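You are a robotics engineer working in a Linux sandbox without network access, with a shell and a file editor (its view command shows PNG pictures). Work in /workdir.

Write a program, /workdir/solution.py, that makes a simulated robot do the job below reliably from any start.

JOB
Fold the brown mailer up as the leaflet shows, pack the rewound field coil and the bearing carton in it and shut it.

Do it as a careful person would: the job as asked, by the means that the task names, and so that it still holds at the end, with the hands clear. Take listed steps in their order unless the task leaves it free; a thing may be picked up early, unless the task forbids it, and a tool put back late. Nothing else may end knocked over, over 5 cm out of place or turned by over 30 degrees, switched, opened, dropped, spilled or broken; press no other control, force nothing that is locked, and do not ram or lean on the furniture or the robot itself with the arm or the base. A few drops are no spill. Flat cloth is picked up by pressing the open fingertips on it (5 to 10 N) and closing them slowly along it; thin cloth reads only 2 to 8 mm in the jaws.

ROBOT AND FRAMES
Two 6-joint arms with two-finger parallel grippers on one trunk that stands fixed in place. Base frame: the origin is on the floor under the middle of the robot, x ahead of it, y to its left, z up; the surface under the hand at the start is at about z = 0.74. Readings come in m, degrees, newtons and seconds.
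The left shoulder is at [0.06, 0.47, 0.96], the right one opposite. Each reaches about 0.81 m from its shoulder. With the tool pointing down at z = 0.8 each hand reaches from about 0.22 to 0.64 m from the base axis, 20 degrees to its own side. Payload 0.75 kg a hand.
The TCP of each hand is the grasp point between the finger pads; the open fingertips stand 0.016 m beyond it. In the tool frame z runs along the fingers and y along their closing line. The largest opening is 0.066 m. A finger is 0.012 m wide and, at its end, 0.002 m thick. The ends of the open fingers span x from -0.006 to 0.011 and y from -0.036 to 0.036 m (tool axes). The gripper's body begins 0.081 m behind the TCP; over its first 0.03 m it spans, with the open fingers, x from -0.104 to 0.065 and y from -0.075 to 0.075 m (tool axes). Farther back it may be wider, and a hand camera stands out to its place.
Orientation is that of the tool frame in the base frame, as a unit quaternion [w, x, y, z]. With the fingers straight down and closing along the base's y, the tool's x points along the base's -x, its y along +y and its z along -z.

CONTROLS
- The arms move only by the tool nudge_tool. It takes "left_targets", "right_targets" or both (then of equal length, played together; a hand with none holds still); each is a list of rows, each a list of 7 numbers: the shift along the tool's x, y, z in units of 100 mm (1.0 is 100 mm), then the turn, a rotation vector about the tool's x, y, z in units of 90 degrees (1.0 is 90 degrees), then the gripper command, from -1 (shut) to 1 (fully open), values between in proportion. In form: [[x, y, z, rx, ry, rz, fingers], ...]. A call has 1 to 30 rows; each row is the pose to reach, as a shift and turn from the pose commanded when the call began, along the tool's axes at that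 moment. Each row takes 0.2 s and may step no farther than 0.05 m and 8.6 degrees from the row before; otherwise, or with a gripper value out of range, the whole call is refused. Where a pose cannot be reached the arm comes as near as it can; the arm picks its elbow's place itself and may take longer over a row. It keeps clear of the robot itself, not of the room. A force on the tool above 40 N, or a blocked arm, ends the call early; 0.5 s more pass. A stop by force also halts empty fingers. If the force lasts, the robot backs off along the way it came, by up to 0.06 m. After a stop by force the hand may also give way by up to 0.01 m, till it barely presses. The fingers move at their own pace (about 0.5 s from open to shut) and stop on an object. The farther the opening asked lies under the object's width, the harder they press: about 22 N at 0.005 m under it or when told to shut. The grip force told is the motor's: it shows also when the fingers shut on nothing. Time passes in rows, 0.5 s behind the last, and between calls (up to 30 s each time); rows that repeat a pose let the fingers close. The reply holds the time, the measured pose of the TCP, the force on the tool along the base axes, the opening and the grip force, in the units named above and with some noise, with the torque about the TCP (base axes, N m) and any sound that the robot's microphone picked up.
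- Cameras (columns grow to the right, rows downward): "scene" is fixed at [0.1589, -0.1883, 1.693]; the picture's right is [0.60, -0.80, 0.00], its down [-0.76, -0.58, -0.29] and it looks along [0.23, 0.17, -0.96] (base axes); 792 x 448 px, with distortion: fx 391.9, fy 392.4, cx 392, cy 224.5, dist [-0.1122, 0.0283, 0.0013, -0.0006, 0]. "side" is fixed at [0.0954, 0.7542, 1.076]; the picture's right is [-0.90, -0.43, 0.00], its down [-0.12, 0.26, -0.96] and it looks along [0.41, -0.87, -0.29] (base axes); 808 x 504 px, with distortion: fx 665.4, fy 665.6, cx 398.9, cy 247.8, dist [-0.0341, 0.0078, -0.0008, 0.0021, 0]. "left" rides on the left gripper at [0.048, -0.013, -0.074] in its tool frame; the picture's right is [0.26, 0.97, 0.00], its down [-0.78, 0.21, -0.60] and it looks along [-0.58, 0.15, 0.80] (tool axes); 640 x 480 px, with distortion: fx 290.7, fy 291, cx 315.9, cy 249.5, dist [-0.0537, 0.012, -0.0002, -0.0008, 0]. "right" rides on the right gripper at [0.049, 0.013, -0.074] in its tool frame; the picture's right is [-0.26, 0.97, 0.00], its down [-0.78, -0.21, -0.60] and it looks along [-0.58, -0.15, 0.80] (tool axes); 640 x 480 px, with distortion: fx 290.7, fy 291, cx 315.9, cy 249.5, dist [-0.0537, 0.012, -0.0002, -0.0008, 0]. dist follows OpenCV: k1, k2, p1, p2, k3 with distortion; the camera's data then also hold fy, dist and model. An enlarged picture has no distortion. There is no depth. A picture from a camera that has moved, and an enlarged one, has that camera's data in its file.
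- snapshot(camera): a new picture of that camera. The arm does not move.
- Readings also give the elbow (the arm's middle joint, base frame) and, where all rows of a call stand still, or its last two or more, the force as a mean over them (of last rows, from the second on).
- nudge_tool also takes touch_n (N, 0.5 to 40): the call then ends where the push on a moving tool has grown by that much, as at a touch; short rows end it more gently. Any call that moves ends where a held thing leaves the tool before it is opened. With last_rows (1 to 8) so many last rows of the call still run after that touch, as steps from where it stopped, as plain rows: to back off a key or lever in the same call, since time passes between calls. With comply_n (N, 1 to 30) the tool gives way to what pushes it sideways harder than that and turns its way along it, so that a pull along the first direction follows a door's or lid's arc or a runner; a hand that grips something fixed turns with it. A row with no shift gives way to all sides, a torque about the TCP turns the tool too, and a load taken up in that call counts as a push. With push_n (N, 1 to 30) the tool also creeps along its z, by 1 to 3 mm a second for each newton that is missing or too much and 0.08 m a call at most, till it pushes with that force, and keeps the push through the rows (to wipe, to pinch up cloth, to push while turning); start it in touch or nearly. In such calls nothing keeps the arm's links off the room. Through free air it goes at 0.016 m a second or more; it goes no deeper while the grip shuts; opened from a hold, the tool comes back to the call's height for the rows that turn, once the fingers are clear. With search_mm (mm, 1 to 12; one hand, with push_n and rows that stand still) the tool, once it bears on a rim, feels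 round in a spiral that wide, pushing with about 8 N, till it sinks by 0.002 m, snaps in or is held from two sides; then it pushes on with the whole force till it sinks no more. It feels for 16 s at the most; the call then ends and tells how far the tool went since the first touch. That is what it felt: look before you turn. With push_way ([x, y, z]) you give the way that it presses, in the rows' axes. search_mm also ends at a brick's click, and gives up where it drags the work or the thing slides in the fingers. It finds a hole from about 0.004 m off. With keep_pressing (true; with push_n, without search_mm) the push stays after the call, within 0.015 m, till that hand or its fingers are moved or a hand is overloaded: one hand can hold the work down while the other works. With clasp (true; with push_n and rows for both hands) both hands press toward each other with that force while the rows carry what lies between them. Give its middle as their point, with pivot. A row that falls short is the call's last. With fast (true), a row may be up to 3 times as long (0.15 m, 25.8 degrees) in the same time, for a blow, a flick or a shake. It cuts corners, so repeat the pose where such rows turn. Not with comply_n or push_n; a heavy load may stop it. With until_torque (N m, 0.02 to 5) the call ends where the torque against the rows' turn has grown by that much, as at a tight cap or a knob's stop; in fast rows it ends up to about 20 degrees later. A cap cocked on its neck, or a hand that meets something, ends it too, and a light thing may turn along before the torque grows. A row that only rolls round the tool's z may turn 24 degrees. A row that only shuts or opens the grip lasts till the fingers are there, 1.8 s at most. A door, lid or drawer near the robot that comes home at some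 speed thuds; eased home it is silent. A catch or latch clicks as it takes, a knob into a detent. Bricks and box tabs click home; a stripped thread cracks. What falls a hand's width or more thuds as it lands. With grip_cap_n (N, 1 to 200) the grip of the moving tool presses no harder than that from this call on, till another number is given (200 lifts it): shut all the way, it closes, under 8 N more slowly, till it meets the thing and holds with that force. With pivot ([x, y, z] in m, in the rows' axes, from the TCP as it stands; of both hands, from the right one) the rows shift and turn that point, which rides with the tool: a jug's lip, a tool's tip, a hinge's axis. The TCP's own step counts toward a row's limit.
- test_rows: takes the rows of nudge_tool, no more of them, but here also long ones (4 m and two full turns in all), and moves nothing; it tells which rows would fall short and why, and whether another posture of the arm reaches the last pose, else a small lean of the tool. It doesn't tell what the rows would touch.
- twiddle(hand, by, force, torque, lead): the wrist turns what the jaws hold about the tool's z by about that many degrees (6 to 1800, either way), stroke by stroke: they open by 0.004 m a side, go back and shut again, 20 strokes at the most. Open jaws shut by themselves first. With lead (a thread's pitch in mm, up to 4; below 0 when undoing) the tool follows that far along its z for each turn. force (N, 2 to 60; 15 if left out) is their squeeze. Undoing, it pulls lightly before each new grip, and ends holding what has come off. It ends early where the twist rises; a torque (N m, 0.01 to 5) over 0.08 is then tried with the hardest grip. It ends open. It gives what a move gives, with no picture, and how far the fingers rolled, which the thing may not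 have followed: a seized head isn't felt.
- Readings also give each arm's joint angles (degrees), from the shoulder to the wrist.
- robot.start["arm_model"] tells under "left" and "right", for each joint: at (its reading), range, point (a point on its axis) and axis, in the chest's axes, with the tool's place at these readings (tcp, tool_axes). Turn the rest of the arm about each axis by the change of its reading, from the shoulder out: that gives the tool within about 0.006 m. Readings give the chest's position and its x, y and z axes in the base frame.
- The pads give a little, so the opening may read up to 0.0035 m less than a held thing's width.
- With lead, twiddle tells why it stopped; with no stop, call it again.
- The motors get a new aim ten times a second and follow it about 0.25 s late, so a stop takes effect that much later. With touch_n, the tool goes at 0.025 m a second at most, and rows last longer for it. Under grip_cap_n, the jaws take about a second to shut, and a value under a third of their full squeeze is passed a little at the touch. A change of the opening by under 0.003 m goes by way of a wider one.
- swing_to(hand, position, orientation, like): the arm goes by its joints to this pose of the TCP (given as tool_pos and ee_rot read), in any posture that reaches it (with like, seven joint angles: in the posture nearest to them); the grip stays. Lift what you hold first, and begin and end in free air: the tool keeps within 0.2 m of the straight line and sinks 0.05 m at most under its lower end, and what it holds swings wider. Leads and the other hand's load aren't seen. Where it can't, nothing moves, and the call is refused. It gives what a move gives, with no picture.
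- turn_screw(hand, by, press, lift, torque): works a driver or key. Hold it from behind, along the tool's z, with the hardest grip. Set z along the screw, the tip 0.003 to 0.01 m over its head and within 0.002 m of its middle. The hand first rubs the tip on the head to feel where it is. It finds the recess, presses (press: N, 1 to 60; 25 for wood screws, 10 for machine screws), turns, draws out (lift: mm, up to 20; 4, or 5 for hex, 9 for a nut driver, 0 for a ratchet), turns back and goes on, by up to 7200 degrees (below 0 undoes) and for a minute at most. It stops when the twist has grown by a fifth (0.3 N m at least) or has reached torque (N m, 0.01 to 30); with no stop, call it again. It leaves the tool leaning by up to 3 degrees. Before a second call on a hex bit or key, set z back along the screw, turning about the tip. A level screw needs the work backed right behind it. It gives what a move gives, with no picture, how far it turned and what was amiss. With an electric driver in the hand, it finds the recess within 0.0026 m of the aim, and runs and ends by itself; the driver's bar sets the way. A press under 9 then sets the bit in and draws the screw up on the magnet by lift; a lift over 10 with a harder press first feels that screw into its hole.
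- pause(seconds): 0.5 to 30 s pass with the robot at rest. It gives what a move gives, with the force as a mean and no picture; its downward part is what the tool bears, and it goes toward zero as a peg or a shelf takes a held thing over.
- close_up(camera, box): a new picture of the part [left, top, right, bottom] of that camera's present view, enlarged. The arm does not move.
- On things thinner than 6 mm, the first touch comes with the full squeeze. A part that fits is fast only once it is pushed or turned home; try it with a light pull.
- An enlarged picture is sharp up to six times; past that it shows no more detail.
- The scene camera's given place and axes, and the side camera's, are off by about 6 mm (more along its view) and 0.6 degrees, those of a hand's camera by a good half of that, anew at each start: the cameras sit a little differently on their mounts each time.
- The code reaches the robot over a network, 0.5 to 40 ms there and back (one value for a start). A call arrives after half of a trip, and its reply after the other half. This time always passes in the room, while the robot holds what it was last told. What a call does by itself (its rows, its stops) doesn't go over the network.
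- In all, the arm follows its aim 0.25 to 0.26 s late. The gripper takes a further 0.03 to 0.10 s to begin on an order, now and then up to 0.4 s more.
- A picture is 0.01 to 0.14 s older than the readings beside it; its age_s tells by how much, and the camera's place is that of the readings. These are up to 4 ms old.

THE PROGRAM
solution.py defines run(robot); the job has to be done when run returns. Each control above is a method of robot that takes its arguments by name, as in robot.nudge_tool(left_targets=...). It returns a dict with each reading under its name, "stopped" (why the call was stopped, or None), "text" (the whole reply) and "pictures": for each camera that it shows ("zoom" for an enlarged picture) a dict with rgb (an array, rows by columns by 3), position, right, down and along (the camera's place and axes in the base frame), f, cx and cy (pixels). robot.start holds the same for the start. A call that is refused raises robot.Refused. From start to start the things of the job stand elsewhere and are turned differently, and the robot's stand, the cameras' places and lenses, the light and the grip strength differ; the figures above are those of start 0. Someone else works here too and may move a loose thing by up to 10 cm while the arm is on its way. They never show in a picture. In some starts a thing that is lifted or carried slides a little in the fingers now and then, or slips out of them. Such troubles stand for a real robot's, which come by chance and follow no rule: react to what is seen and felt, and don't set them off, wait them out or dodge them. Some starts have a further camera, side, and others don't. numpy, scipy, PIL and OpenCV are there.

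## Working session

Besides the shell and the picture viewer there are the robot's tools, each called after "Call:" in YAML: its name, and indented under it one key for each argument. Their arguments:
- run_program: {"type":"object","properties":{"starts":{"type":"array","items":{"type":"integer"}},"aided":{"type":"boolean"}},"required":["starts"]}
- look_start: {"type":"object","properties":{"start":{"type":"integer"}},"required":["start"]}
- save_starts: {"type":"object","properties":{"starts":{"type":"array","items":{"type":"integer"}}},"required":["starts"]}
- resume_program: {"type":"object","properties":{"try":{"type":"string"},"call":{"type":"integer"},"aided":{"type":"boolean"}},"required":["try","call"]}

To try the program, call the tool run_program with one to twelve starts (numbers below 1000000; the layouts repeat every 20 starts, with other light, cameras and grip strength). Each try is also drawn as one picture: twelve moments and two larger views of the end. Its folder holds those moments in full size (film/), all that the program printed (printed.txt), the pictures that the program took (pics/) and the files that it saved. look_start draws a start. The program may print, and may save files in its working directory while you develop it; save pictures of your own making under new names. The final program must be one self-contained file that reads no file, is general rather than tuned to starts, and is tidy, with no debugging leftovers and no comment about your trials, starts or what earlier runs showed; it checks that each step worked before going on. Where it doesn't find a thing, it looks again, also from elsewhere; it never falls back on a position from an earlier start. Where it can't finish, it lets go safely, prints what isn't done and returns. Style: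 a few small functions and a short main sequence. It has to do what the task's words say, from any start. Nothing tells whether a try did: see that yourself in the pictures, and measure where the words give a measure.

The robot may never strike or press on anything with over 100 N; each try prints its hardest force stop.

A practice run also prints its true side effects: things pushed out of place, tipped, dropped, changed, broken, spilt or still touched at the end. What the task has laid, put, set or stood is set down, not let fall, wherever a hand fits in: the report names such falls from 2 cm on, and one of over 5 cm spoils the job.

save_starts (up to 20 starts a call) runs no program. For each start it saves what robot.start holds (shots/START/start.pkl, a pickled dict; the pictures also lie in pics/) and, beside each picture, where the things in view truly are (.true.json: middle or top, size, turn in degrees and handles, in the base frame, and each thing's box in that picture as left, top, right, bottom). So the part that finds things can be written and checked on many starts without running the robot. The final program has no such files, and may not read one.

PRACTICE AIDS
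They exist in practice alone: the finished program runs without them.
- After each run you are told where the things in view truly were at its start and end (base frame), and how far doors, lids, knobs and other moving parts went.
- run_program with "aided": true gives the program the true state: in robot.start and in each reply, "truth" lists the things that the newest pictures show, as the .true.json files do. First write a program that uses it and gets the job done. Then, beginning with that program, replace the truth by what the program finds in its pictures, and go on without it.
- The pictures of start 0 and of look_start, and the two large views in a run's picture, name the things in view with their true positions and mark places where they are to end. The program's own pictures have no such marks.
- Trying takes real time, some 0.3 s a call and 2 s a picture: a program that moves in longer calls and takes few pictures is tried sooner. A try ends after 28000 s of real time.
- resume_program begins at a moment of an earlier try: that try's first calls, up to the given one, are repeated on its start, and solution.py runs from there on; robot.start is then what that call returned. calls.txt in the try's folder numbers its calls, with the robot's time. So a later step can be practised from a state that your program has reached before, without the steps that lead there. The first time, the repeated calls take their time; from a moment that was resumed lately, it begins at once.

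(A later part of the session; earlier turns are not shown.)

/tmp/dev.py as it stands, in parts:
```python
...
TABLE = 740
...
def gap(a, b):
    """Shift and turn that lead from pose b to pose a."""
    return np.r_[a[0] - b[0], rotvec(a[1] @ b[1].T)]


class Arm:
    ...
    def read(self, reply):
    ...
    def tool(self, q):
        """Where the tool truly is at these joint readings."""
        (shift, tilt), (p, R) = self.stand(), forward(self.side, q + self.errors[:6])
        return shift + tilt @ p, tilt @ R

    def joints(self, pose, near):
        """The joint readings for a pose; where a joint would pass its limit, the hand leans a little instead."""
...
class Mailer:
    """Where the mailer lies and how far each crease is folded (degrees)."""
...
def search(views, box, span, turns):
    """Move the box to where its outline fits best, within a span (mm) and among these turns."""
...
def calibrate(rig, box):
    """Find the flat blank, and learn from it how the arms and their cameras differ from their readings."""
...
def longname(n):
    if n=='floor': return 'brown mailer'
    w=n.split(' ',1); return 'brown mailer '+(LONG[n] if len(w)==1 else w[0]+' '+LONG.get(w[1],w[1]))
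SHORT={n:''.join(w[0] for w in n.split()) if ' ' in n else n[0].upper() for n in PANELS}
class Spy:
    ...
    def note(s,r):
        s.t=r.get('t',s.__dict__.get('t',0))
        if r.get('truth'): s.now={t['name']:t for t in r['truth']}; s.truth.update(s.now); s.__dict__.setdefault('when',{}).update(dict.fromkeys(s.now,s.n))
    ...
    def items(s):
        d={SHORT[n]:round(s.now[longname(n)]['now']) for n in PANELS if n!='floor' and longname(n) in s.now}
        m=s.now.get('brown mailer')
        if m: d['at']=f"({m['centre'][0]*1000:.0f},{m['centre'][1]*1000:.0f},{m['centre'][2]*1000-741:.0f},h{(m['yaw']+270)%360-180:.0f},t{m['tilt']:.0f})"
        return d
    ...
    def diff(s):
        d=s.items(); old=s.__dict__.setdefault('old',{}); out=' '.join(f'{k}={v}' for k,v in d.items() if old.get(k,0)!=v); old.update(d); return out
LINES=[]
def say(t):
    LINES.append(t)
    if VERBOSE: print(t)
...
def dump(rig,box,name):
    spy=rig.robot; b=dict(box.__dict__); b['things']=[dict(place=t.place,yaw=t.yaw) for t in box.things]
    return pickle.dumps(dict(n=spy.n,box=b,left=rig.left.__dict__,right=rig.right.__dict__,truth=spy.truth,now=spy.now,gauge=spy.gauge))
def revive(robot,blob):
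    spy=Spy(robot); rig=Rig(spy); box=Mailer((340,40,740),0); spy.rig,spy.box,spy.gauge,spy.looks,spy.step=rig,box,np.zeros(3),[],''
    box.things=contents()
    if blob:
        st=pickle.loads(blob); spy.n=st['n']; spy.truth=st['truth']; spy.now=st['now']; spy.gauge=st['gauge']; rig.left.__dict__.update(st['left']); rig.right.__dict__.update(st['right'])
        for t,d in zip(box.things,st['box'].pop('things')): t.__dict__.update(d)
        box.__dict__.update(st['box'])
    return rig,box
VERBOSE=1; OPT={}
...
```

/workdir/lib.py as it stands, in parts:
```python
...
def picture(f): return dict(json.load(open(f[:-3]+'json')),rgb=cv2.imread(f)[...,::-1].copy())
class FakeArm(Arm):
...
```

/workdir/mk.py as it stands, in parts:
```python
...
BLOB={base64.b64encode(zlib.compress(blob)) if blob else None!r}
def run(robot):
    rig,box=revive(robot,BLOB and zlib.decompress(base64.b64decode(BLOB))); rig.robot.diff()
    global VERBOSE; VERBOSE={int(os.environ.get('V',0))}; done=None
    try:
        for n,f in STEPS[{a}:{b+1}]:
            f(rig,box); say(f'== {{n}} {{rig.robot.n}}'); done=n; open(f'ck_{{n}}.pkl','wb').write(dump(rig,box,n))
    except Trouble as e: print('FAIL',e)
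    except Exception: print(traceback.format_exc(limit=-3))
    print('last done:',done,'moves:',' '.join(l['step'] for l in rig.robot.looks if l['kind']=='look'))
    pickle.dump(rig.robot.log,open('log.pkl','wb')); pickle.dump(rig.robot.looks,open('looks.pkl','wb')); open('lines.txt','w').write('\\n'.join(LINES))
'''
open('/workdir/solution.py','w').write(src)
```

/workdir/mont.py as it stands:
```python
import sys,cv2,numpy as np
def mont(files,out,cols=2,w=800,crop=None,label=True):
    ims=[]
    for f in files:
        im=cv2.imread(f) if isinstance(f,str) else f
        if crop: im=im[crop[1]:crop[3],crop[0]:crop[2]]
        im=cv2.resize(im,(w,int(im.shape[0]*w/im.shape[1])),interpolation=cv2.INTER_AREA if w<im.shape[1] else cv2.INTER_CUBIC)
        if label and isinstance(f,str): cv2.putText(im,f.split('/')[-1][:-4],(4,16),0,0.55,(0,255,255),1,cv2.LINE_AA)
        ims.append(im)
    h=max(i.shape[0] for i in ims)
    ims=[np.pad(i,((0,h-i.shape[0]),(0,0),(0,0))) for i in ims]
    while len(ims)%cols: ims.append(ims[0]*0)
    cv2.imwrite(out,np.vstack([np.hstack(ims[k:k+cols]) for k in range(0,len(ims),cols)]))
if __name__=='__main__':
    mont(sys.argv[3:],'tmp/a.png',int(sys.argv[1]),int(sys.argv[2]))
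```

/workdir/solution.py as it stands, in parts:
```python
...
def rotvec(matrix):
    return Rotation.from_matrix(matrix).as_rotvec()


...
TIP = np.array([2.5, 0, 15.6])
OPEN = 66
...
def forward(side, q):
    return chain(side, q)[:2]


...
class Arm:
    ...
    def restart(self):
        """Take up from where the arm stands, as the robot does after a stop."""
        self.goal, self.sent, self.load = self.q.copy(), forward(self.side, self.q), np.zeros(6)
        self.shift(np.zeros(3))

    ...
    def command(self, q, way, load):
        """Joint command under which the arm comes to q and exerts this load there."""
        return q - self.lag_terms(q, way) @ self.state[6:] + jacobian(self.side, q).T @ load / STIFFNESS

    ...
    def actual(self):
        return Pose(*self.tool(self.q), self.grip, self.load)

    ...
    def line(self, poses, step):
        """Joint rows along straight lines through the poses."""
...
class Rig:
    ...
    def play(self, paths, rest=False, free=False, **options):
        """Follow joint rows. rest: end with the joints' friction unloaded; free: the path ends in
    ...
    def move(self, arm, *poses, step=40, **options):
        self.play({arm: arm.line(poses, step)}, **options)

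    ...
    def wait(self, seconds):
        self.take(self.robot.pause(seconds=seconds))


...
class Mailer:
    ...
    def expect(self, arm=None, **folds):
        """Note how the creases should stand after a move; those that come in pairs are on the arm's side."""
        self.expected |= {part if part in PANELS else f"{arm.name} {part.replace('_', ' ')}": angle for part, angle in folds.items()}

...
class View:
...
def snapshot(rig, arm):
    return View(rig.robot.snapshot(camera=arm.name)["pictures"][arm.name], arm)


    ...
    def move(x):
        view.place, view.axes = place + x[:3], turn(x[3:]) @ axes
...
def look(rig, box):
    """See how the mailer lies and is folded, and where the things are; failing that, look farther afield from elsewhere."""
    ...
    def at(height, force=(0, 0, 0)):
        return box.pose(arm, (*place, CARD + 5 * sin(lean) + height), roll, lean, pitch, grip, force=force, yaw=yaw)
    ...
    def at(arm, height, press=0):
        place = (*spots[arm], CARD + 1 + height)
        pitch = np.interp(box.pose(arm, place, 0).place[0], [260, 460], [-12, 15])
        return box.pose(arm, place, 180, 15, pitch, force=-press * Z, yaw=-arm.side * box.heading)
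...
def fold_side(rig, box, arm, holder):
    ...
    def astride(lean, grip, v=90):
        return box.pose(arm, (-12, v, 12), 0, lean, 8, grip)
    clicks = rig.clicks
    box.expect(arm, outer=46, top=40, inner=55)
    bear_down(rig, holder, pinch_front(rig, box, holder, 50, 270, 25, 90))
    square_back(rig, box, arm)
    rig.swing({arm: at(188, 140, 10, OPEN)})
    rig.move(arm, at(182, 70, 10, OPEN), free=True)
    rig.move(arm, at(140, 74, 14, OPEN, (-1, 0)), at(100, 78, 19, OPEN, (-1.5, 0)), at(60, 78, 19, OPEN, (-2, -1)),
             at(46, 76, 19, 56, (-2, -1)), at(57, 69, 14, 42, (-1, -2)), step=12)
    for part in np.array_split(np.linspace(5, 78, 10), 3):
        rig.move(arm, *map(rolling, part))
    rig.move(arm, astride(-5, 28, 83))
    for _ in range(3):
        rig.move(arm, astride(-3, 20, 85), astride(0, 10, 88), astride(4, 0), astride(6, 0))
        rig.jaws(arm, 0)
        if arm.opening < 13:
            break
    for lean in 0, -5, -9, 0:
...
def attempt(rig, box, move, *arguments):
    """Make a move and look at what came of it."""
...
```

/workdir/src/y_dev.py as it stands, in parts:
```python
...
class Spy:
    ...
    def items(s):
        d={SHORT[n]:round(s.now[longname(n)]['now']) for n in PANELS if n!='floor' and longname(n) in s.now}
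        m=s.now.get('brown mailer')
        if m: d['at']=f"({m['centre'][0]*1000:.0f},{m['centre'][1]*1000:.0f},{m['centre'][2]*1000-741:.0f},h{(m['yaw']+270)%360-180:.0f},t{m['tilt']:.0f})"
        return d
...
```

View /workdir/tmp/a.png

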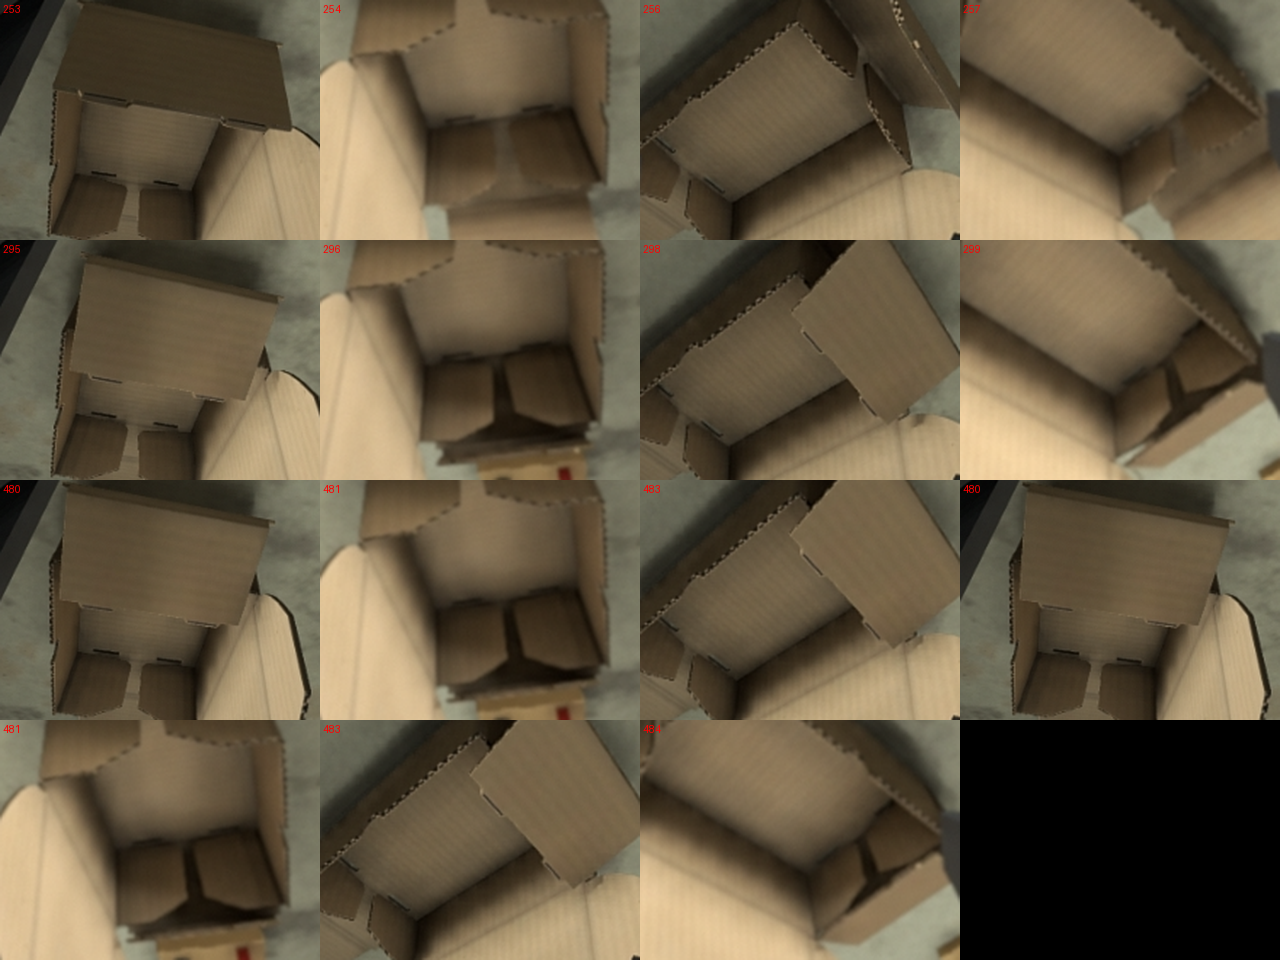

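```bash
cd /workdir && export OMP_NUM_THREADS=1 OPENBLAS_NUM_THREADS=1 && awk '/^== earsR/{f=1} /^== sideL/{f=0} f' runs/060_start107838/lines.txt | tail -36 | cut -c1-190; cat > tmp/cal59.py <<'E'
import sys; sys.path.insert(0,'.')
from lib import *
def recal(d):
    fs=sorted(glob.glob(d+'/pics/*.png'),key=lambda f:int(os.path.basename(f).split('_')[0])); fs=iter([f for f in fs if not os.path.basename(f).startswith('000')])
    class R: pass
    rig=R(); rig.arms=rig.left,rig.right=FakeArm('left',np.zeros(17),np.zeros(6)),FakeArm('right',np.zeros(17),np.zeros(6))
    def swing(t,flipped=()):
        for a,p in t.items(): a.q=a.goal=a.joints(p,np.eye(6)[4]*(-999 if a in flipped else 999))
    rig.swing=swing; rig.robot=R(); rig.robot.snapshot=lambda camera:{'pictures':{camera:picture(next(fs))}}
    box=Mailer((340,40,TABLE),0); print(calibrate(rig,box),box.origin,round(box.heading,1)); return rig,box
if __name__=='__main__':
  res=[recal(glob.glob('runs/'+d)[0]) for d in sys.argv[1:]]
  b=Mailer((349,42,740),0)
  for name in 'left','right':
    a0=getattr(res[0][0],name); a1=getattr(res[1][0],name)
    for pose in b.pose(a0,(-12,90,12),0,0,8,0), b.pose(a0,(-56,50,50),270,25,0,0):
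        q=a0.joints(pose,np.eye(6)[4]*999); g=gap(a1.tool(q),a0.tool(q)); print(name,g[:3],np.degrees(g[3:]))
E
python3 tmp/cal59.py 059_start107838 060_start107838
```

```text
262 t536 R2 tip(-58,-50,52.4) e(1.8,0.5,1.5) op2.4 | F=86 li=1 at=(350,45,1,h0,t0)
263 t537 R2 tip(-58,-49,52.4) e(1.8,0.5,1.5) op2.4 | 
264 t538 R2 tip(-57,-50,53.7) e(-0.4,0.1,2.7) op2.4 | F=89 at=(348,45,1,h0,t1)
265 t538 R1 tip(-57,-51,52.4) e(-0.7,-1.0,1.5) op2.4 | at=(348,44,1,h1,t0)
266 t540 L4 tip(95,190,169.3) e(-1.2,0.2,-0.7) op0.0 | at=(347,44,1,h1,t0)
267 t541 L5 tip(97,114,140.3) e(0.4,-1.6,0.3) op0.0 | 
268 t545 L17 tip(68,116,140.1) e(-0.1,-0.2,0.1) op0.0 | B=90 L=2
269 t547 L4 tip(86,200,167.4) e(0.6,-0.4,-2.6) op0.0 | 
270 t550 L14 tip(-10,220,133.7) e(1.1,-0.5,-0.7) op66.1 | 
271 t551 L3 tip(-11,215,63.2) e(0.4,0.4,-1.1) op66.1 | 
272 t554 L15 tip(-11,74,65.7) e(-0.1,-3.2,1.7) op41.7 | F=88 lfe=90 lbe=90 lo=89 lt=79 li=9 at=(347,44,0,h1,t0)
273 t556 L4 tip(-11,76,51.4) e(0.7,-0.8,1.6) op39.7 | lfe=89 lbe=89 lo=88 lt=99 li=18 ro=0
274 t558 L3 tip(-12,78,34.5) e(-0.4,-1.1,0.5) op33.5 | lfe=90 lo=89 lt=98 li=46
275 t559 L3 tip(-11,82,30.0) e(0.9,-3.7,7.9) op21.4 | lbe=90 lo=90 lt=97 li=63 at=(347,43,0,h1,t0)
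276 t560 L1 tip(-12,81,12.2) e(0.3,-1.6,0.2) op28.4 | F=89 B=89 lfe=89 lbe=89 lo=89 lt=89 li=75 at=(348,43,0,h1,t0)
277 t562 L4 tip(-12,87,12.2) e(-0.3,-2.7,0.2) op9.2 | lfe=90 lbe=90 lo=90 lt=67 li=113 at=(347,43,1,h1,t0)
278 t563 L2 tip(-12,87,12.2) e(-0.5,-2.6,0.2) op9.3 | 
279 t564 L1 tip(-13,88,12.2) e(-1.4,-1.7,0.2) op8.1 | lt=73 li=108
280 t564 L1 tip(-13,88,11.9) e(-0.6,-1.6,-0.1) op8.7 | lt=78 li=102 at=(347,43,1,h1,t1)
281 t565 L1 tip(-11,88,13.6) e(1.4,-1.7,1.6) op9.7 | lt=80 li=100 ro=1 at=(348,42,2,h0,t1) click, click
282 t566 L2 tip(-13,88,10.9) e(-0.6,-2.4,-1.1) op8.5 | at=(347,43,1,h1,t0)
283 t568 L1 tip(-13,88,11.0) e(-0.8,-2.4,-1.0) op30.2 | li=99
284 t569 L2 tip(-13,88,11.0) e(-0.8,-2.4,-1.0) op30.2 | 
285 t570 L3 tip(-11,90,90.5) e(0.7,0.1,-1.5) op30.2 | L=1
286 t571 L2 tip(-13,86,76.2) e(-1.1,-1.6,0.2) op0.0 | 
287 t571 L1 tip(-15,87,68.0) e(-2.6,-1.3,1.0) op0.0 | at=(347,43,0,h1,t0)
288 t572 L1 tip(-15,87,67.8) e(-2.4,-1.2,1.8) op0.0 | lt=84 li=96
289 t573 L1 tip(-14,87,67.4) e(-2.1,-1.3,2.5) op0.0 | lt=93 li=88 at=(347,42,0,h1,t0)
290 t574 L3 tip(-13,88,104.4) e(-1.4,0.2,-0.6) op0.0 | lt=92 li=87
291 t575 R1 tip(-55,-49,52.5) e(1.1,0.7,1.5) op2.4 | at=(350,45,1,h0,t0)
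292 t576 R2 tip(-55,-49,52.7) e(1.5,1.2,1.6) op40.1 | at=(351,46,0,h0,t0)
293 t578 R7 tip(-85,-178,112.9) e(-0.4,2.1,1.9) op40.1 | 
294 t584 L26 tip(-4,234,143.6) e(-0.7,0.7,-0.8) op66.2 R26 tip(2,-271,145.1) e(-0.5,0.1,0.7) op66.2 | 
297 t586 L7 tip(-100,139,264.6) e(-0.3,-0.3,0.1) op66.2 R7 tip(-96,-134,264.4) e(1.4,1.2,-0.1) op66.2 | 
300 t588 L8 tip(-4,234,143.8) e(-1.2,0.5,-0.6) op66.2 R8 tip(3,-273,144.4) e(0.7,-1.8,0.0) op66.2 | 
-- look 300 sideL (353,39,-1) F=90 B=89 lfe=90 lbe=90 lo=89 lt=82 li=92 rfe=88 rbe=94 m[0.82 0.82] ERR lt-10 coil[ 534 -244] rton[ 397 -274]Traceback (most recent call last):
  File "/workdir/tmp/cal59.py", line 12, in <module>
    res=[recal(glob.glob('runs/'+d)[0]) for d in sys.argv[1:]]
         ~~~~~^^^^^^^^^^^^^^^^^^^^^^^^^
  File "/workdir/tmp/cal59.py", line 10, in recal
    box=Mailer((340,40,TABLE),0); print(calibrate(rig,box),box.origin,round(box.heading,1)); return rig,box
                                        ~~~~~~~~~^^^^^^^^^
  File "/tmp/dev.py", line 726, in calibrate
    view, guess = snapshot(rig, arm), Mailer(box.origin, box.heading)
                  ~~~~~~~~^^^^^^^^^^
  File "/tmp/dev.py", line 1575, in snapshot
    v=real_snapshot(rig,arm); spy=rig.robot; key=arm.name+' 2'*(arm.name in spy.calls); spy.batch.update(spy.now); spy.calls[key]=spy.n; spy.qs[key]=(arm.errors.copy(),arm.q.copy()); return v
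                                                                            ^^^^^^^^^
AttributeError: 'R' object has no attribute 'calls'
```

```bash
cd /workdir && export OMP_NUM_THREADS=1 OPENBLAS_NUM_THREADS=1 && sed -i 's/^def recal(d):/snapshot=real_snapshot\nimport lib; lib.snapshot=real_snapshot\ndef recal(d):/' tmp/cal59.py && python3 tmp/cal59.py 059_start107838 060_start107838; cat > tmp/clk.py <<'E'
import sys,glob,re
for d in sorted(sum((glob.glob('runs/'+a) for a in sys.argv[1:]),[])):
    T=open(d+'/lines.txt').read().split('\n'); st={}
    rows=[]
    for l in T:
        if '|' not in l: continue
        st.update(re.findall(r'(\w+)=(-?\d+)',l.split('|')[1])); rows.append((l,dict(st)))
    for i,(l,s) in enumerate(rows):
        m=re.search(r' ([LR])4 tip\(-1\d,-?8\d,\d+\.\d\) e\((.*?)\) op(\S+)',l)
        if m and float(m[3])<16 and ' ' in l and abs(float(re.search(r',([\d.]+)\)',l)[1])-13)<6:
            a=m[1].lower(); out=[]
            for k in range(i-1,i+14):
                l2,s2=rows[k]
                if k-i in(-1,1,2,3,4,5) or 'click' in l2: out.append(f"{k-i}:{s2.get(a+'t')}/{s2.get(a+'i')}"+'*'*l2.count('click'))
            print(d[-6:],m[1],m[2],m[3],' '.join(out))
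E
python3 tmp/clk.py '056_*' '057_*' '060_*'
```

```text
True [323.99  73.94 740.  ] -17.1
True [324.18  73.89 740.  ] -17.1
left [ 0.11  0.   -0.05] [ 0.02 -0.01  0.04]
left [ 0.1  -0.05 -0.05] [0.01 0.01 0.03]
right [ 0.23  0.01 -0.08] [-0.   -0.02  0.04]
right [ 0.22  0.03 -0.07] [ 0.   -0.03  0.03]
t14660 L 0.3,-5.3,4.7 10.1 -1:46/111 1:55/123 2:56/123 3:57/122 4:58/122 5:58/122
t14660 L -2.3,-3.0,1.1 11.9 -1:43/114 1:54/124 2:55/123 3:57/122 4:58/122 5:58/121
t14660 L 1.6,-3.7,6.3 13.8 -1:43/113 1:53/124 2:54/124 3:56/123 4:57/122 5:58/122
t14660 L 0.1,-3.5,5.0 12.7 -1:44/113 1:53/124 2:55/123 3:56/123 4:57/122 5:58/122
t14660 L -3.0,-4.7,2.2 9.9 -1:45/114 1:56/123 2:56/123 3:58/122 4:58/121 5:59/121
t15782 L -0.8,-2.5,1.8 8.7 -1:91/71 1:68/112 2:75/106 3:79/102 4:80/100** 5:80/101
t15782 R 0.7,2.7,4.7 9.1 -1:98/63 1:73/107 2:80/100** 3:81/99 4:82/98 5:82/98
t16904 L 1.1,-0.9,3.1 9.4 -1:98/63 1:76/105 2:80/100** 3:81/100 4:81/99 5:81/99
t16904 R -0.2,2.1,4.4 9.2 -1:98/63 1:73/108 2:79/101 3:80/100** 4:80/100 5:80/100
t18029 L 0.9,-0.5,2.8 9.2 -1:95/67 1:71/110 2:76/104 3:80/101** 4:80/100 5:80/100
t18029 R 1.0,1.8,4.3 9.3 -1:98/63 1:71/109 2:78/102 3:80/101** 4:80/100 5:80/100
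t14660 L 1.1,-3.2,0.2 8.9 -1:87/74 1:69/111 2:74/106 3:78/102 4:80/100** 5:80/101
t14660 R -6.6,10.1,6.4 9.6 -1:88/78 1:69/111 2:74/106 3:79/102 4:80/100** 5:80/100
t19141 L 0.5,-2.5,2.6 8.9 -1:98/63 1:71/109 2:77/103 3:80/100** 4:81/99 5:81/99
t19141 R 1.9,1.5,2.4 8.9 -1:98/64 1:71/109 2:78/103 3:80/100** 4:81/99 5:81/99
t20265 L 0.5,-3.2,2.5 9.1 -1:97/65 1:71/109 2:76/104 3:80/101** 4:80/100 5:80/100
t20265 R 0.4,3.2,3.5 9.2 -1:98/63 1:70/110 2:76/104 3:80/101** 4:80/100 5:80/100
t21388 L 0.3,-3.3,1.4 9.2 -1:97/64 1:69/111 2:76/105 3:80/100** 4:81/100 5:80/100
t21388 R -0.0,4.4,4.2 9.5 -1:98/63 1:68/112 2:76/105 3:80/100** 4:81/100 5:81/100
t22509 R 0.3,2.1,3.9 9.1 -1:98/62 1:69/111 2:76/105 3:80/100** 4:81/100 5:81/100
t23633 L -0.3,-2.0,1.5 9.1 -1:91/69 1:70/110 2:76/104 3:80/101** 4:80/100 5:80/100
t23633 R -4.0,7.9,6.4 9.2 -1:92/72 1:70/110 2:76/104 3:80/101** 4:80/100 5:80/100
t24756 L -1.7,-3.1,2.9 9.3 -1:95/67 1:70/110 2:77/104 3:80/100** 4:81/100 5:81/100
t24756 R -0.6,1.4,2.3 8.7 -1:98/64 1:70/110 2:77/103 3:80/100** 4:81/100 5:81/100
t25879 L -0.5,-3.9,3.7 9.2 -1:98/63 1:71/109 2:78/102 3:80/100** 4:81/100 5:81/99
t25879 R -4.2,8.9,5.8 9.6 -1:88/76 1:70/110 2:77/104 3:80/100** 4:80/100 5:80/100
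107838 L -0.3,-2.7,0.2 9.2 -1:89/75 1:67/113 2:73/108 3:78/102 4:80/100** 5:80/100
107838 R 1.0,4.2,4.5 9.4 -1:98/64 1:70/110 2:78/103 3:80/100** 4:81/99 5:81/99
218959 L 0.1,-2.4,1.2 8.9 -1:89/74 1:74/106 2:78/102 3:80/101** 4:80/100 5:80/100
218959 R 0.1,2.7,2.0 8.7 -1:97/64 1:71/110 2:75/105 3:80/101 4:80/100** 5:80/100
t41100 L 0.4,-2.1,2.3 9.0 -1:98/63 1:71/110 2:76/104 3:80/101** 4:80/100 5:80/100
t41100 R 1.0,2.7,2.9 8.8 -1:98/63 1:74/107 2:79/102 3:80/100** 4:81/99 5:81/99
441192 L -0.2,-2.7,3.8 8.8 -1:98/63 1:70/110 2:77/103 3:80/100** 4:81/100 5:81/100
441192 R 0.7,2.3,5.2 9.1 -1:98/63 1:71/109 2:78/102 3:80/100** 4:81/100 5:81/100
```

```bash
cd /workdir && export OMP_NUM_THREADS=1 OPENBLAS_NUM_THREADS=1 && cat > tmp/mkrock.py <<'E'
import sys,subprocess
subprocess.run('V=1 python3 mk.py sideL sideL 060_start107838',shell=True)
s=open('solution.py').read()
s+='''
def run(robot):
    rig,box=revive(robot,zlib.decompress(base64.b64decode(BLOB))); spy=rig.robot; spy.n=CALL; spy.note(robot.start); print(spy.diff())
    arm=rig.left; box.origin,box.heading=np.array([349.,38,740]),0
    def astride(lean, grip, v=90, z=12):
        return box.pose(arm, (-12, v, z), 0, lean, 8, grip)
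    for a in rig.arms: a.read(robot.start); a.restart()
    p,R=arm.actual()[:2]; print('tip',(p+R@TIP).round(1),np.degrees(rotvec(R@astride(LEAN,0).axes.T)).round(1))
    box.origin=box.origin+(p-astride(LEAN,0).place)+[0,2,0]; print(box.origin)
    arm.grip=0; arm.goal=arm.joints(astride(LEAN,0),arm.q); arm.way=np.sign(arm.goal-arm.joints(astride(LEAN+4,0),arm.q)); arm.sent=forward(1,arm.command(arm.goal,arm.way,np.zeros(6)))
    for a in SEQ:
        if a=='w': rig.wait(2)
        else: rig.move(arm,astride(*a))
'''.replace('CALL',sys.argv[1]).replace('LEAN',sys.argv[2]).replace('SEQ',sys.argv[3])
open('solution.py','w').write(s)
E
python3 tmp/mkrock.py 281 -9 "['w',(0,0),(-5,0),(-9,0),(-13,0),(0,0),(-9,0),(-13,0),(-17,0),(0,0)]"
```

```text
resume 060_start107838 call 232
```

Call:
resume_program:
  try: "059_start107838"
  call: 281
  aided: true

```text
start 107838: the program ran to its end; ended at 580 s after 10 calls; force stops 0; side effects: pk mailer front is still touched; pk mailer left side is still touched; pk mailer left inner is still touched; picture: runs/061_start107838/film.png
truly, at the start (base frame, m): brown mailer middle [0.321, 0.079, 0.741], turned -106.0 degrees; rewound field coil middle [0.536, -0.235, 0.748], turned 105.0 degrees; brown mailer inside top [0.325, 0.078, 0.743], turned -106.0 degrees; bearing carton middle [0.399, -0.268, 0.748], turned -93.0 degrees; brown mailer front wall middle [0.237, 0.104, 0.741], turned to 0.0 degrees (shut 90.0, open 0.0); brown mailer right front ear middle [0.206, -0.007, 0.741], turned to -0.0 degrees (shut 90.0, open 0.0); brown mailer right outer wall middle [0.287, -0.041, 0.741], turned to -0.0 degrees (shut 90.0, open 0.0); brown mailer back wall middle [0.406, 0.055, 0.741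], turned to -0.0 degrees (shut 90.0, open 0.0); brown mailer right wall top middle [0.277, -0.074, 0.741], turned to 0.0 degrees (shut 90.0, open 0.0); brown mailer left front ear middle [0.27, 0.214, 0.741], turned to -0.0 degrees (shut 90.0, open 0.0); brown mailer left outer wall middle [0.356, 0.199, 0.741], turned to -0.0 degrees (shut 90.0, open 0.0); brown mailer right back ear middle [0.373, -0.055, 0.741], turned to 0.0 degrees (shut 90.0, open 0.0); brown mailer right inner wall middle [0.267, -0.107, 0.741], turned to 0.0 degrees (shut 90.0, open 0.0); brown mailer left wall top middle [0.366, 0.233, 0.741], turned to 0.0 degrees (shut 90.0, open 0.0); brown mailer left back ear middle [0.437, 0.165, 0.741], turned to 0.0 degrees (shut 90.0, open 0.0); brown mailer right lid wing middle [0.46, -0.071, 0.741], turned to 0.0 degrees (shut 90.0, open 0.0)
truly, at the end (base frame, m): brown mailer middle [0.35, 0.039, 0.742], turned -89.0 degrees; rewound field coil middle [0.536, -0.235, 0.748], turned 105.0 degrees; brown mailer inside top [0.354, 0.039, 0.744], turned -89.0 degrees; bearing carton middle [0.399, -0.268, 0.748], turned -93.0 degrees; brown mailer left front ear middle [0.316, 0.128, 0.774], turned to 89.8 degrees (shut 90.0, open 0.0); brown mailer left outer wall middle [0.349, 0.132, 0.775], turned to 90.3 degrees (shut 90.0, open 0.0); brown mailer left inner wall middle [0.349, 0.125, 0.778], turned to 118.3 degrees (shut 90.0, open 0.0); brown mailer left wall top middle [0.349, 0.128, 0.808], turned to 61.4 degrees (shut 90.0, open 0.0); brown mailer right front ear middle [0.318, -0.053, 0.772], turned to 87.6 degrees (shut 90.0, open 0.0); brown mailer left back ear middle [0.384, 0.129, 0.776], turned to 89.9 degrees (shut 90.0,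 open 0.0); brown mailer front wall middle [0.292, 0.038, 0.773], turned to 88.4 degrees (shut 90.0, open 0.0); brown mailer right back ear middle [0.386, -0.051, 0.775], turned to 90.4 degrees (shut 90.0, open 0.0); brown mailer right outer wall middle [0.351, -0.086, 0.742], turned to 1.1 degrees (shut 90.0, open 0.0); brown mailer back wall middle [0.41, 0.039, 0.774], turned to 82.3 degrees (shut 90.0, open 0.0); brown mailer right wall top middle [0.351, -0.121, 0.742], turned to 1.1 degrees (shut 90.0, open 0.0); brown mailer left lid wing middle [0.418, 0.144, 0.861], turned to 5.8 degrees (shut 90.0, open 0.0)
truly, parts that move: brown mailer front wall turns from 90 (shut) to 0 (open) degrees: 0 at the start, 0 to 145.8 on the way, 88.4 at the end; brown mailer right front ear turns from 90 (shut) to 0 (open) degrees: -0 at the start, -26 to 147.5 on the way, 87.6 at the end; brown mailer right outer wall turns from 90 (shut) to 0 (open) degrees: -0 at the start, -0 to 5.1 on the way, 1.1 at the end; brown mailer back wall turns from 90 (shut) to 0 (open) degrees: -0 at the start, -0 to 134.6 on the way, 82.3 at the end; brown mailer right wall top turns from 90 (shut) to 0 (open) degrees: 0 at the start, 0 to 2.1 on the way, 1.1 at the end; brown mailer left front ear turns from 90 (shut) to 0 (open) degrees: -0 at the start, -26 to 148.8 on the way, 89.8 at the end; brown mailer left outer wall turns from 90 (shut) to 0 (open) degrees: -0 at the start, -0.1 to 90.6 on the way, 90.3 at the end; brown mailer right back ear turns from 90 (shut) to 0 (open) degrees: 0 at the start, -42.7 to 152.3 on the way, 90.4 at the end
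F=90 B=82 lfe=90 lbe=90 lw=6 lo=90 lt=64 li=115 rfe=88 rbe=90 ro=1 rt=1 at=(351,37,2,h-1,t1)
tip [336.2 122.4 753.4] [-0.9 -0.1 -1.8]
[348.14146725  34.81966059 741.38112377]
282 t570 | lt=65
283 t571 L2 tip(-13,87,9.9) e(-1.2,-2.8,-2.2) op8.2 | F=89 lt=62 li=118 at=(350,37,1,h-1,t1)
284 t572 L1 tip(-14,87,11.2) e(-1.8,-2.2,-0.8) op8.7 | lt=64 li=116 at=(350,38,2,h0,t1)
285 t572 L1 tip(-12,88,12.0) e(-0.5,-1.9,0.0) op9.2 | lt=66 li=114 at=(351,37,2,h-1,t1)
286 t574 L1 tip(-10,88,14.4) e(2.3,-1.3,2.5) op12.5 | F=90 lt=68 li=112 ro=2 at=(352,37,3,h-1,t2)
287 t575 L2 tip(-14,87,9.1) e(-2.3,-2.3,-2.9) op8.2 | F=89 lt=62 li=118 ro=1 at=(350,38,1,h0,t0)
288 t576 L2 tip(-12,88,11.9) e(-0.3,-1.3,-0.1) op8.9 | lt=67 li=113 at=(351,38,2,h0,t1)
289 t577 L1 tip(-9,89,14.7) e(2.4,-0.7,2.7) op12.4 | lt=70 li=110 ro=2 at=(352,38,4,h-1,t2)
290 t578 L1 tip(-9,91,14.9) e(2.9,1.1,2.9) op16.5 | lt=71 li=109 ro=3 at=(353,37,4,h-1,t2)
291 t580 L3 tip(-15,88,8.7) e(-2.7,-1.8,-3.3) op8.2 | F=88 lt=61 li=118 ro=1 at=(350,39,1,h1,t0)
```

```bash
cd /workdir && export OMP_NUM_THREADS=1 OPENBLAS_NUM_THREADS=1 && cat > tmp/mkside.py <<'E'
import sys,subprocess
subprocess.run('V=0 python3 mk.py sideL sideL 060_start107838',shell=True)
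s=open('solution.py').read()
s+='''
def run(robot):
    global VERBOSE; VERBOSE=0
    rig,box=revive(robot,zlib.decompress(base64.b64decode(BLOB))); spy=rig.robot; spy.n=CALL; spy.step='side'; spy.note(robot.start); say(spy.diff())
    for a in rig.arms: a.read(robot.start); a.restart()
    box.expect(rig.left, outer=46, top=35, inner=7)
    try:
        look(rig,box); attempt(rig,box,fold_side,rig.left,rig.right)
    except Exception: print(traceback.format_exc(limit=-3))
    pickle.dump(spy.log,open('log.pkl','wb')); pickle.dump(spy.looks,open('looks.pkl','wb')); open('lines.txt','w').write('\\n'.join(LINES))
'''.replace('CALL',sys.argv[1])
open('solution.py','w').write(s)
E
python3 tmp/mkside.py 258; cat > tmp/sq.py <<'E'
import sys,glob,re
for d in sorted(sum((glob.glob('runs/'+a) for a in sys.argv[1:]),[])):
    st={}; rows=[]
    for l in open(d+'/lines.txt').read().split('\n'):
        if '|' in l: st.update(re.findall(r'(\w+)=(-?\d+)',l.split('|')[1])); rows.append((l,dict(st)))
    o=[]
    for i,(l,s) in enumerate(rows):
        m=re.search(r' ([LR])\d+ tip\((6\d|7\d),-?11\d,1[34]\d\.\d\)',l)
        if m:
            a=m[1].lower(); o.append(f"{m[1]} L{s.get('L')} w{s.get(a+'w')} F{s.get('F')} B "+'>'.join(str(rows[i+k][1].get('B')) for k in(-1,0,1,4,7,9,13)))
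    print(d[-6:],' | '.join(o[:2]))
E
python3 tmp/sq.py '056_*' '057_*' '060_*'
```

```text
resume 060_start107838 call 232
t14660 L L1 w2 F89 B 67>86>76>76>77>78>80 | L L2 w1 F89 B 72>87>76>76>77>78>80
t15782 L L2 w1 F89 B 82>92>92>82>84>84>84 | R L2 w2 F88 B 84>84>90>90>90>90>90
t16904 L L2 w1 F88 B 81>89>89>89>89>88>88 | R L2 w2 F88 B 88>88>90>90>90>90>90
t18029 L L2 w1 F89 B 79>87>86>86>86>86>86 | R L2 w2 F88 B 86>86>90>90>90>90>90
t14660 L L1 w1 F89 B 81>89>89>89>89>88>88 | R L2 w2 F88 B 88>88>91>91>91>84>84
t19141 L L1 w1 F89 B 82>89>89>89>89>88>88 | R L2 w2 F88 B 88>88>90>90>90>90>90
t20265 L L2 w1 F89 B 80>89>89>89>89>89>89 | R L2 w2 F88 B 89>89>90>90>90>90>90
t21388 L L2 w1 F89 B 82>90>90>90>90>90>90 | R L1 w1 F88 B 90>90>90>90>90>90>90
t22509 L L2 w1 F89 B 82>89>89>89>89>89>89 | R L2 w2 F88 B 88>88>90>90>90>90>90
t23633 L L1 w1 F89 B 80>89>89>89>89>89>89 | R L2 w3 F88 B 89>89>91>91>91>85>85
t24756 L L2 w1 F89 B 76>87>83>83>85>84>84 | R L2 w2 F88 B 84>84>89>89>89>89>89
t25879 L L1 w1 F90 B 81>89>89>89>89>89>89 | R L2 w2 F88 B 89>89>91>91>91>84>84
107838 L L2 w1 F89 B 82>90>90>90>90>89>89 | R L2 w2 F88 B 89>89>89>89>89>89>89
218959 L L2 w1 F89 B 80>89>89>89>89>88>88 | R L2 w2 F88 B 88>88>90>90>90>90>90
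t41100 L L2 w1 F89 B 80>89>89>89>89>89>89 | R L2 w2 F88 B 89>89>90>90>90>90>90
441192 L L2 w2 F89 B 81>89>89>89>89>89>89 | R L2 w3 F88 B 89>89>89>89>89>89>89
```

Call:
resume_program:
  try: "059_start107838"
  call: 258
  aided: true

```text
start 107838: the program ran to its end; ended at 595 s after 49 calls; force stops 0; side effects: none; picture: runs/062_start107838/film.png
truly, at the start (base frame, m): brown mailer middle [0.321, 0.079, 0.741], turned -106.0 degrees; rewound field coil middle [0.536, -0.235, 0.748], turned 105.0 degrees; brown mailer inside top [0.325, 0.078, 0.743], turned -106.0 degrees; bearing carton middle [0.399, -0.268, 0.748], turned -93.0 degrees; brown mailer front wall middle [0.237, 0.104, 0.741], turned to 0.0 degrees (shut 90.0, open 0.0); brown mailer right front ear middle [0.206, -0.007, 0.741], turned to -0.0 degrees (shut 90.0, open 0.0); brown mailer right outer wall middle [0.287, -0.041, 0.741], turned to -0.0 degrees (shut 90.0, open 0.0); brown mailer back wall middle [0.406, 0.055, 0.741], turned to -0.0 degrees (shut 90.0, open 0.0); brown mailer right wall top middle [0.277, -0.074, 0.741], turned to 0.0 degrees (shut 90.0, open 0.0); brown mailer left front ear middle [0.27, 0.214, 0.741], turned to -0.0 degrees (shut 90.0, open 0.0); brown mailer left outer wall middle [0.356, 0.199, 0.741], turned to -0.0 degrees (shut 90.0, open 0.0); brown mailer right back ear middle [0.373, -0.055, 0.741], turned to 0.0 degrees (shut 90.0, open 0.0); brown mailer right inner wall middle [0.267, -0.107, 0.741], turned to 0.0 degrees (shut 90.0, open 0.0); brown mailer left wall top middle [0.366, 0.233, 0.741], turned to 0.0 degrees (shut 90.0, open 0.0); brown mailer left back ear middle [0.437, 0.165, 0.741], turned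 to 0.0 degrees (shut 90.0, open 0.0); brown mailer right lid wing middle [0.46, -0.071, 0.741], turned to 0.0 degrees (shut 90.0, open 0.0)
truly, at the end (base frame, m): brown mailer middle [0.35, 0.045, 0.741], turned -90.0 degrees; rewound field coil middle [0.536, -0.235, 0.748], turned 105.0 degrees; brown mailer inside top [0.354, 0.045, 0.743], turned -90.0 degrees; bearing carton middle [0.399, -0.268, 0.748], turned -93.0 degrees; brown mailer left lid wing middle [0.417, 0.15, 0.859], turned to 0.2 degrees (shut 90.0, open 0.0); yellow pilot lamp middle [0.37, 0.351, 0.763], turned -90.0 degrees; red link plug middle [0.31, 0.349, 0.762], turned -90.0 degrees; brown mailer left wall top middle [0.35, 0.135, 0.805], turned to 80.6 degrees (shut 90.0, open 0.0); brown mailer right inner wall middle [0.349, -0.149, 0.744], turned to 1.1 degrees (shut 90.0, open 0.0); brown mailer right lid wing middle [0.416, -0.061, 0.859], turned to 0.2 degrees (shut 90.0, open 0.0); red pilot lamp middle [0.37, 0.395, 0.763], turned -90.0 degrees; blue link plug middle [0.31, 0.395, 0.762], turned -90.0 degrees; brown mailer left outer wall middle [0.35, 0.138, 0.773], turned to 89.6 degrees (shut 90.0, open 0.0); brown mailer right wall top middle [0.349, -0.115, 0.742], turned to 1.1 degrees (shut 90.0, open 0.0); brown mailer left inner wall middle [0.35, 0.131, 0.775], turned to 98.6 degrees (shut 90.0, open 0.0); brown mailer left front ear middle [0.318, 0.135, 0.772], turned to 89.5 degrees (shut 90.0, open 0.0)
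truly, parts that move: brown mailer front wall turns from 90 (shut) to 0 (open) degrees: 0 at the start, 0 to 145.8 on the way, 89.4 at the end; brown mailer right front ear turns from 90 (shut) to 0 (open) degrees: -0 at the start, -26 to 147.5 on the way, 87.6 at the end; brown mailer right outer wall turns from 90 (shut) to 0 (open) degrees: -0 at the start, -0 to 5.1 on the way, 0.6 at the end; brown mailer back wall turns from 90 (shut) to 0 (open) degrees: -0 at the start, -0 to 134.6 on the way, 84.7 at the end; brown mailer right wall top turns from 90 (shut) to 0 (open) degrees: 0 at the start, 0 to 2.1 on the way, 1.1 at the end; brown mailer left front ear turns from 90 (shut) to 0 (open) degrees: -0 at the start, -26 to 148.8 on the way, 89.5 at the end; brown mailer left outer wall turns from 90 (shut) to 0 (open) degrees: -0 at the start, -0.1 to 90.6 on the way, 89.6 at the end; brown mailer right back ear turns from 90 (shut) to 0 (open) degrees: 0 at the start, -42.7 to 152.3 on the way, 90.4 at the end
```

```bash
cd /workdir && cp old/solution_058.py solution.py; cut -c1-170 runs/062_start107838/lines.txt | sed -n 1,36p
```

```text
lfe=88 lo=45 lt=38 li=1 rt=1 ri=1 at=(348,44,0,h0,t0)
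261 t530 L7 tip(-93,137,268.5) e(3.9,-1.0,4.0) op63.5 R7 tip(-96,-137,268.9) e(-0.0,0.0,4.4) op65.7 | F=85 L=1 lbe=90 rfe=88 rbe=90
264 t532 L8 tip(-1,231,145.6) e(-1.5,-0.7,1.2) op63.5 R8 tip(2,-274,142.2) e(-1.1,-0.3,-2.2) op65.7 | 
-- look 264 side (350,38,-1) F=86 B=84 lfe=87 lbe=91 lo=46 lt=35 rfe=88 rbe=93 rt=-7 ri=6 m[0.84 0.82] ERR rt-8 coil[ 534 -244] rton[ 396 -274]
265 t540 R26 tip(-88,-150,111.5) e(2.0,-0.4,0.6) op50.2 | 
267 t541 R6 tip(-60,-51,53.5) e(-0.2,-1.4,2.6) op50.2 | B=83
268 t542 R2 tip(-59,-50,51.8) e(0.7,-0.2,0.9) op50.2 | 
269 t544 R2 tip(-59,-50,51.9) e(1.2,0.1,1.1) op2.3 | F=86 at=(349,45,1,h0,t0)
270 t545 R2 tip(-59,-50,51.9) e(1.2,0.2,1.1) op2.3 | 
271 t546 R2 tip(-57,-49,53.2) e(-0.5,1.0,2.2) op2.3 | F=89 at=(347,46,1,h0,t1)
272 t546 R1 tip(-58,-50,51.9) e(-1.1,-0.0,0.9) op2.3 | at=(347,45,1,h1,t0)
273 t548 L4 tip(97,190,167.6) e(0.8,0.0,-2.4) op0.0 | 
274 t549 L5 tip(95,113,140.9) e(-1.0,-2.9,0.9) op0.0 | 
275 t553 L17 tip(68,115,142.0) e(0.3,-1.2,2.0) op0.0 | B=92
276 t554 L4 tip(85,200,169.8) e(0.4,0.1,-0.2) op0.0 | 
277 t558 L14 tip(-10,219,134.7) e(1.1,-1.2,0.3) op65.7 | 
278 t559 L3 tip(-10,214,65.5) e(1.4,-0.9,1.1) op65.7 | 
279 t562 L15 tip(-12,73,65.8) e(-1.3,-4.7,1.8) op42.3 | F=90 B=83 lfe=90 lo=90 lt=76 li=10 at=(350,40,0,h-1,t0)
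280 t564 L4 tip(-12,75,50.6) e(-0.1,-1.6,0.8) op42.3 | B=84 lt=88 li=33
281 t565 L3 tip(-12,77,34.5) e(-0.2,-1.9,0.4) op35.0 | lt=91 li=55
282 t566 L3 tip(-12,80,29.2) e(-0.3,-5.4,7.2) op20.8 | lt=92 li=70
283 t568 L1 tip(-12,79,13.8) e(0.3,-4.3,1.8) op27.6 | B=85 lbe=89 lo=89 lt=93
284 t569 L4 tip(-11,86,13.9) e(0.8,-4.1,1.8) op8.9 | lbe=90 lo=90 lt=70 li=110 at=(350,40,1,h-1,t0)
285 t570 L2 tip(-11,86,13.9) e(0.7,-4.1,1.8) op9.0 | 
286 t571 L1 tip(-14,87,13.6) e(-1.7,-2.9,1.6) op8.4 | lt=76 li=104 at=(349,41,1,h0,t0)
287 t571 L1 tip(-13,87,13.3) e(-1.3,-2.8,1.3) op8.7 | lt=80 li=100 click, click
288 t572 L1 tip(-11,87,14.6) e(1.1,-2.7,2.6) op9.5 | lt=82 li=99 ro=1 at=(350,40,1,h-1,t1)
289 t573 L2 tip(-12,87,12.5) e(-0.4,-3.3,0.5) op8.1 | lt=81 li=100 at=(350,41,1,h0,t0)
290 t575 L1 tip(-12,87,12.6) e(-0.3,-3.4,0.6) op30.5 | lt=80 li=99
291 t576 L2 tip(-12,87,12.6) e(-0.3,-3.4,0.6) op30.5 | 
292 t577 L3 tip(-12,90,91.9) e(-0.1,0.3,-0.1) op30.5 | 
293 t578 L2 tip(-14,88,77.2) e(-1.9,-0.3,1.1) op0.0 | 
294 t578 L1 tip(-16,88,67.9) e(-3.7,-0.3,0.9) op0.0 | F=89 lt=81 at=(350,41,0,h0,t0)
295 t579 L1 tip(-16,88,67.6) e(-3.5,-0.5,1.7) op0.0 | lbe=91
296 t580 L1 tip(-15,88,67.8) e(-3.3,-0.3,2.9) op0.0 | lfe=91
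297 t581 L3 tip(-12,88,102.1) e(0.3,-0.3,-2.9) op0.0 | lfe=90 lbe=90
```

```bash
cd /workdir && export OMP_NUM_THREADS=1 OPENBLAS_NUM_THREADS=1 && python3 tmp/mkside.py 258 && python3 - <<'E'
s=open('solution.py').read()
a="""    rig.move(arm, at(140, 74, 14, OPEN, (-1, 0)), at(100, 78, 19, OPEN, (-1.5, 0)), at(60, 78, 19, OPEN, (-2, -1)),
             at(46, 76, 19, 56, (-2, -1)), at(57, 69, 14, 42, (-1, -2)), step=12)
"""
b="""    for k,row in enumerate(arm.line([at(140, 74, 14, OPEN, (-1, 0)), at(100, 78, 19, OPEN, (-1.5, 0)), at(60, 78, 19, OPEN, (-2, -1)),
             at(46, 76, 19, 56, (-2, -1)), at(57, 69, 14, 42, (-1, -2))],12)):
        rig.play({arm:[row]})
        if k%2==0: rig.robot.snapshot(camera='scene'); rig.robot.snapshot(camera='right')
"""
assert a in s; s=s.replace(a,b).replace("round(s.now[longname(n)]['now'])","round(s.now[longname(n)]['now'],0 if SHORT[n] not in('B','L','lw') else 1)")
open('solution.py','w').write(s)
E
```

```text
resume 060_start107838 call 232
```

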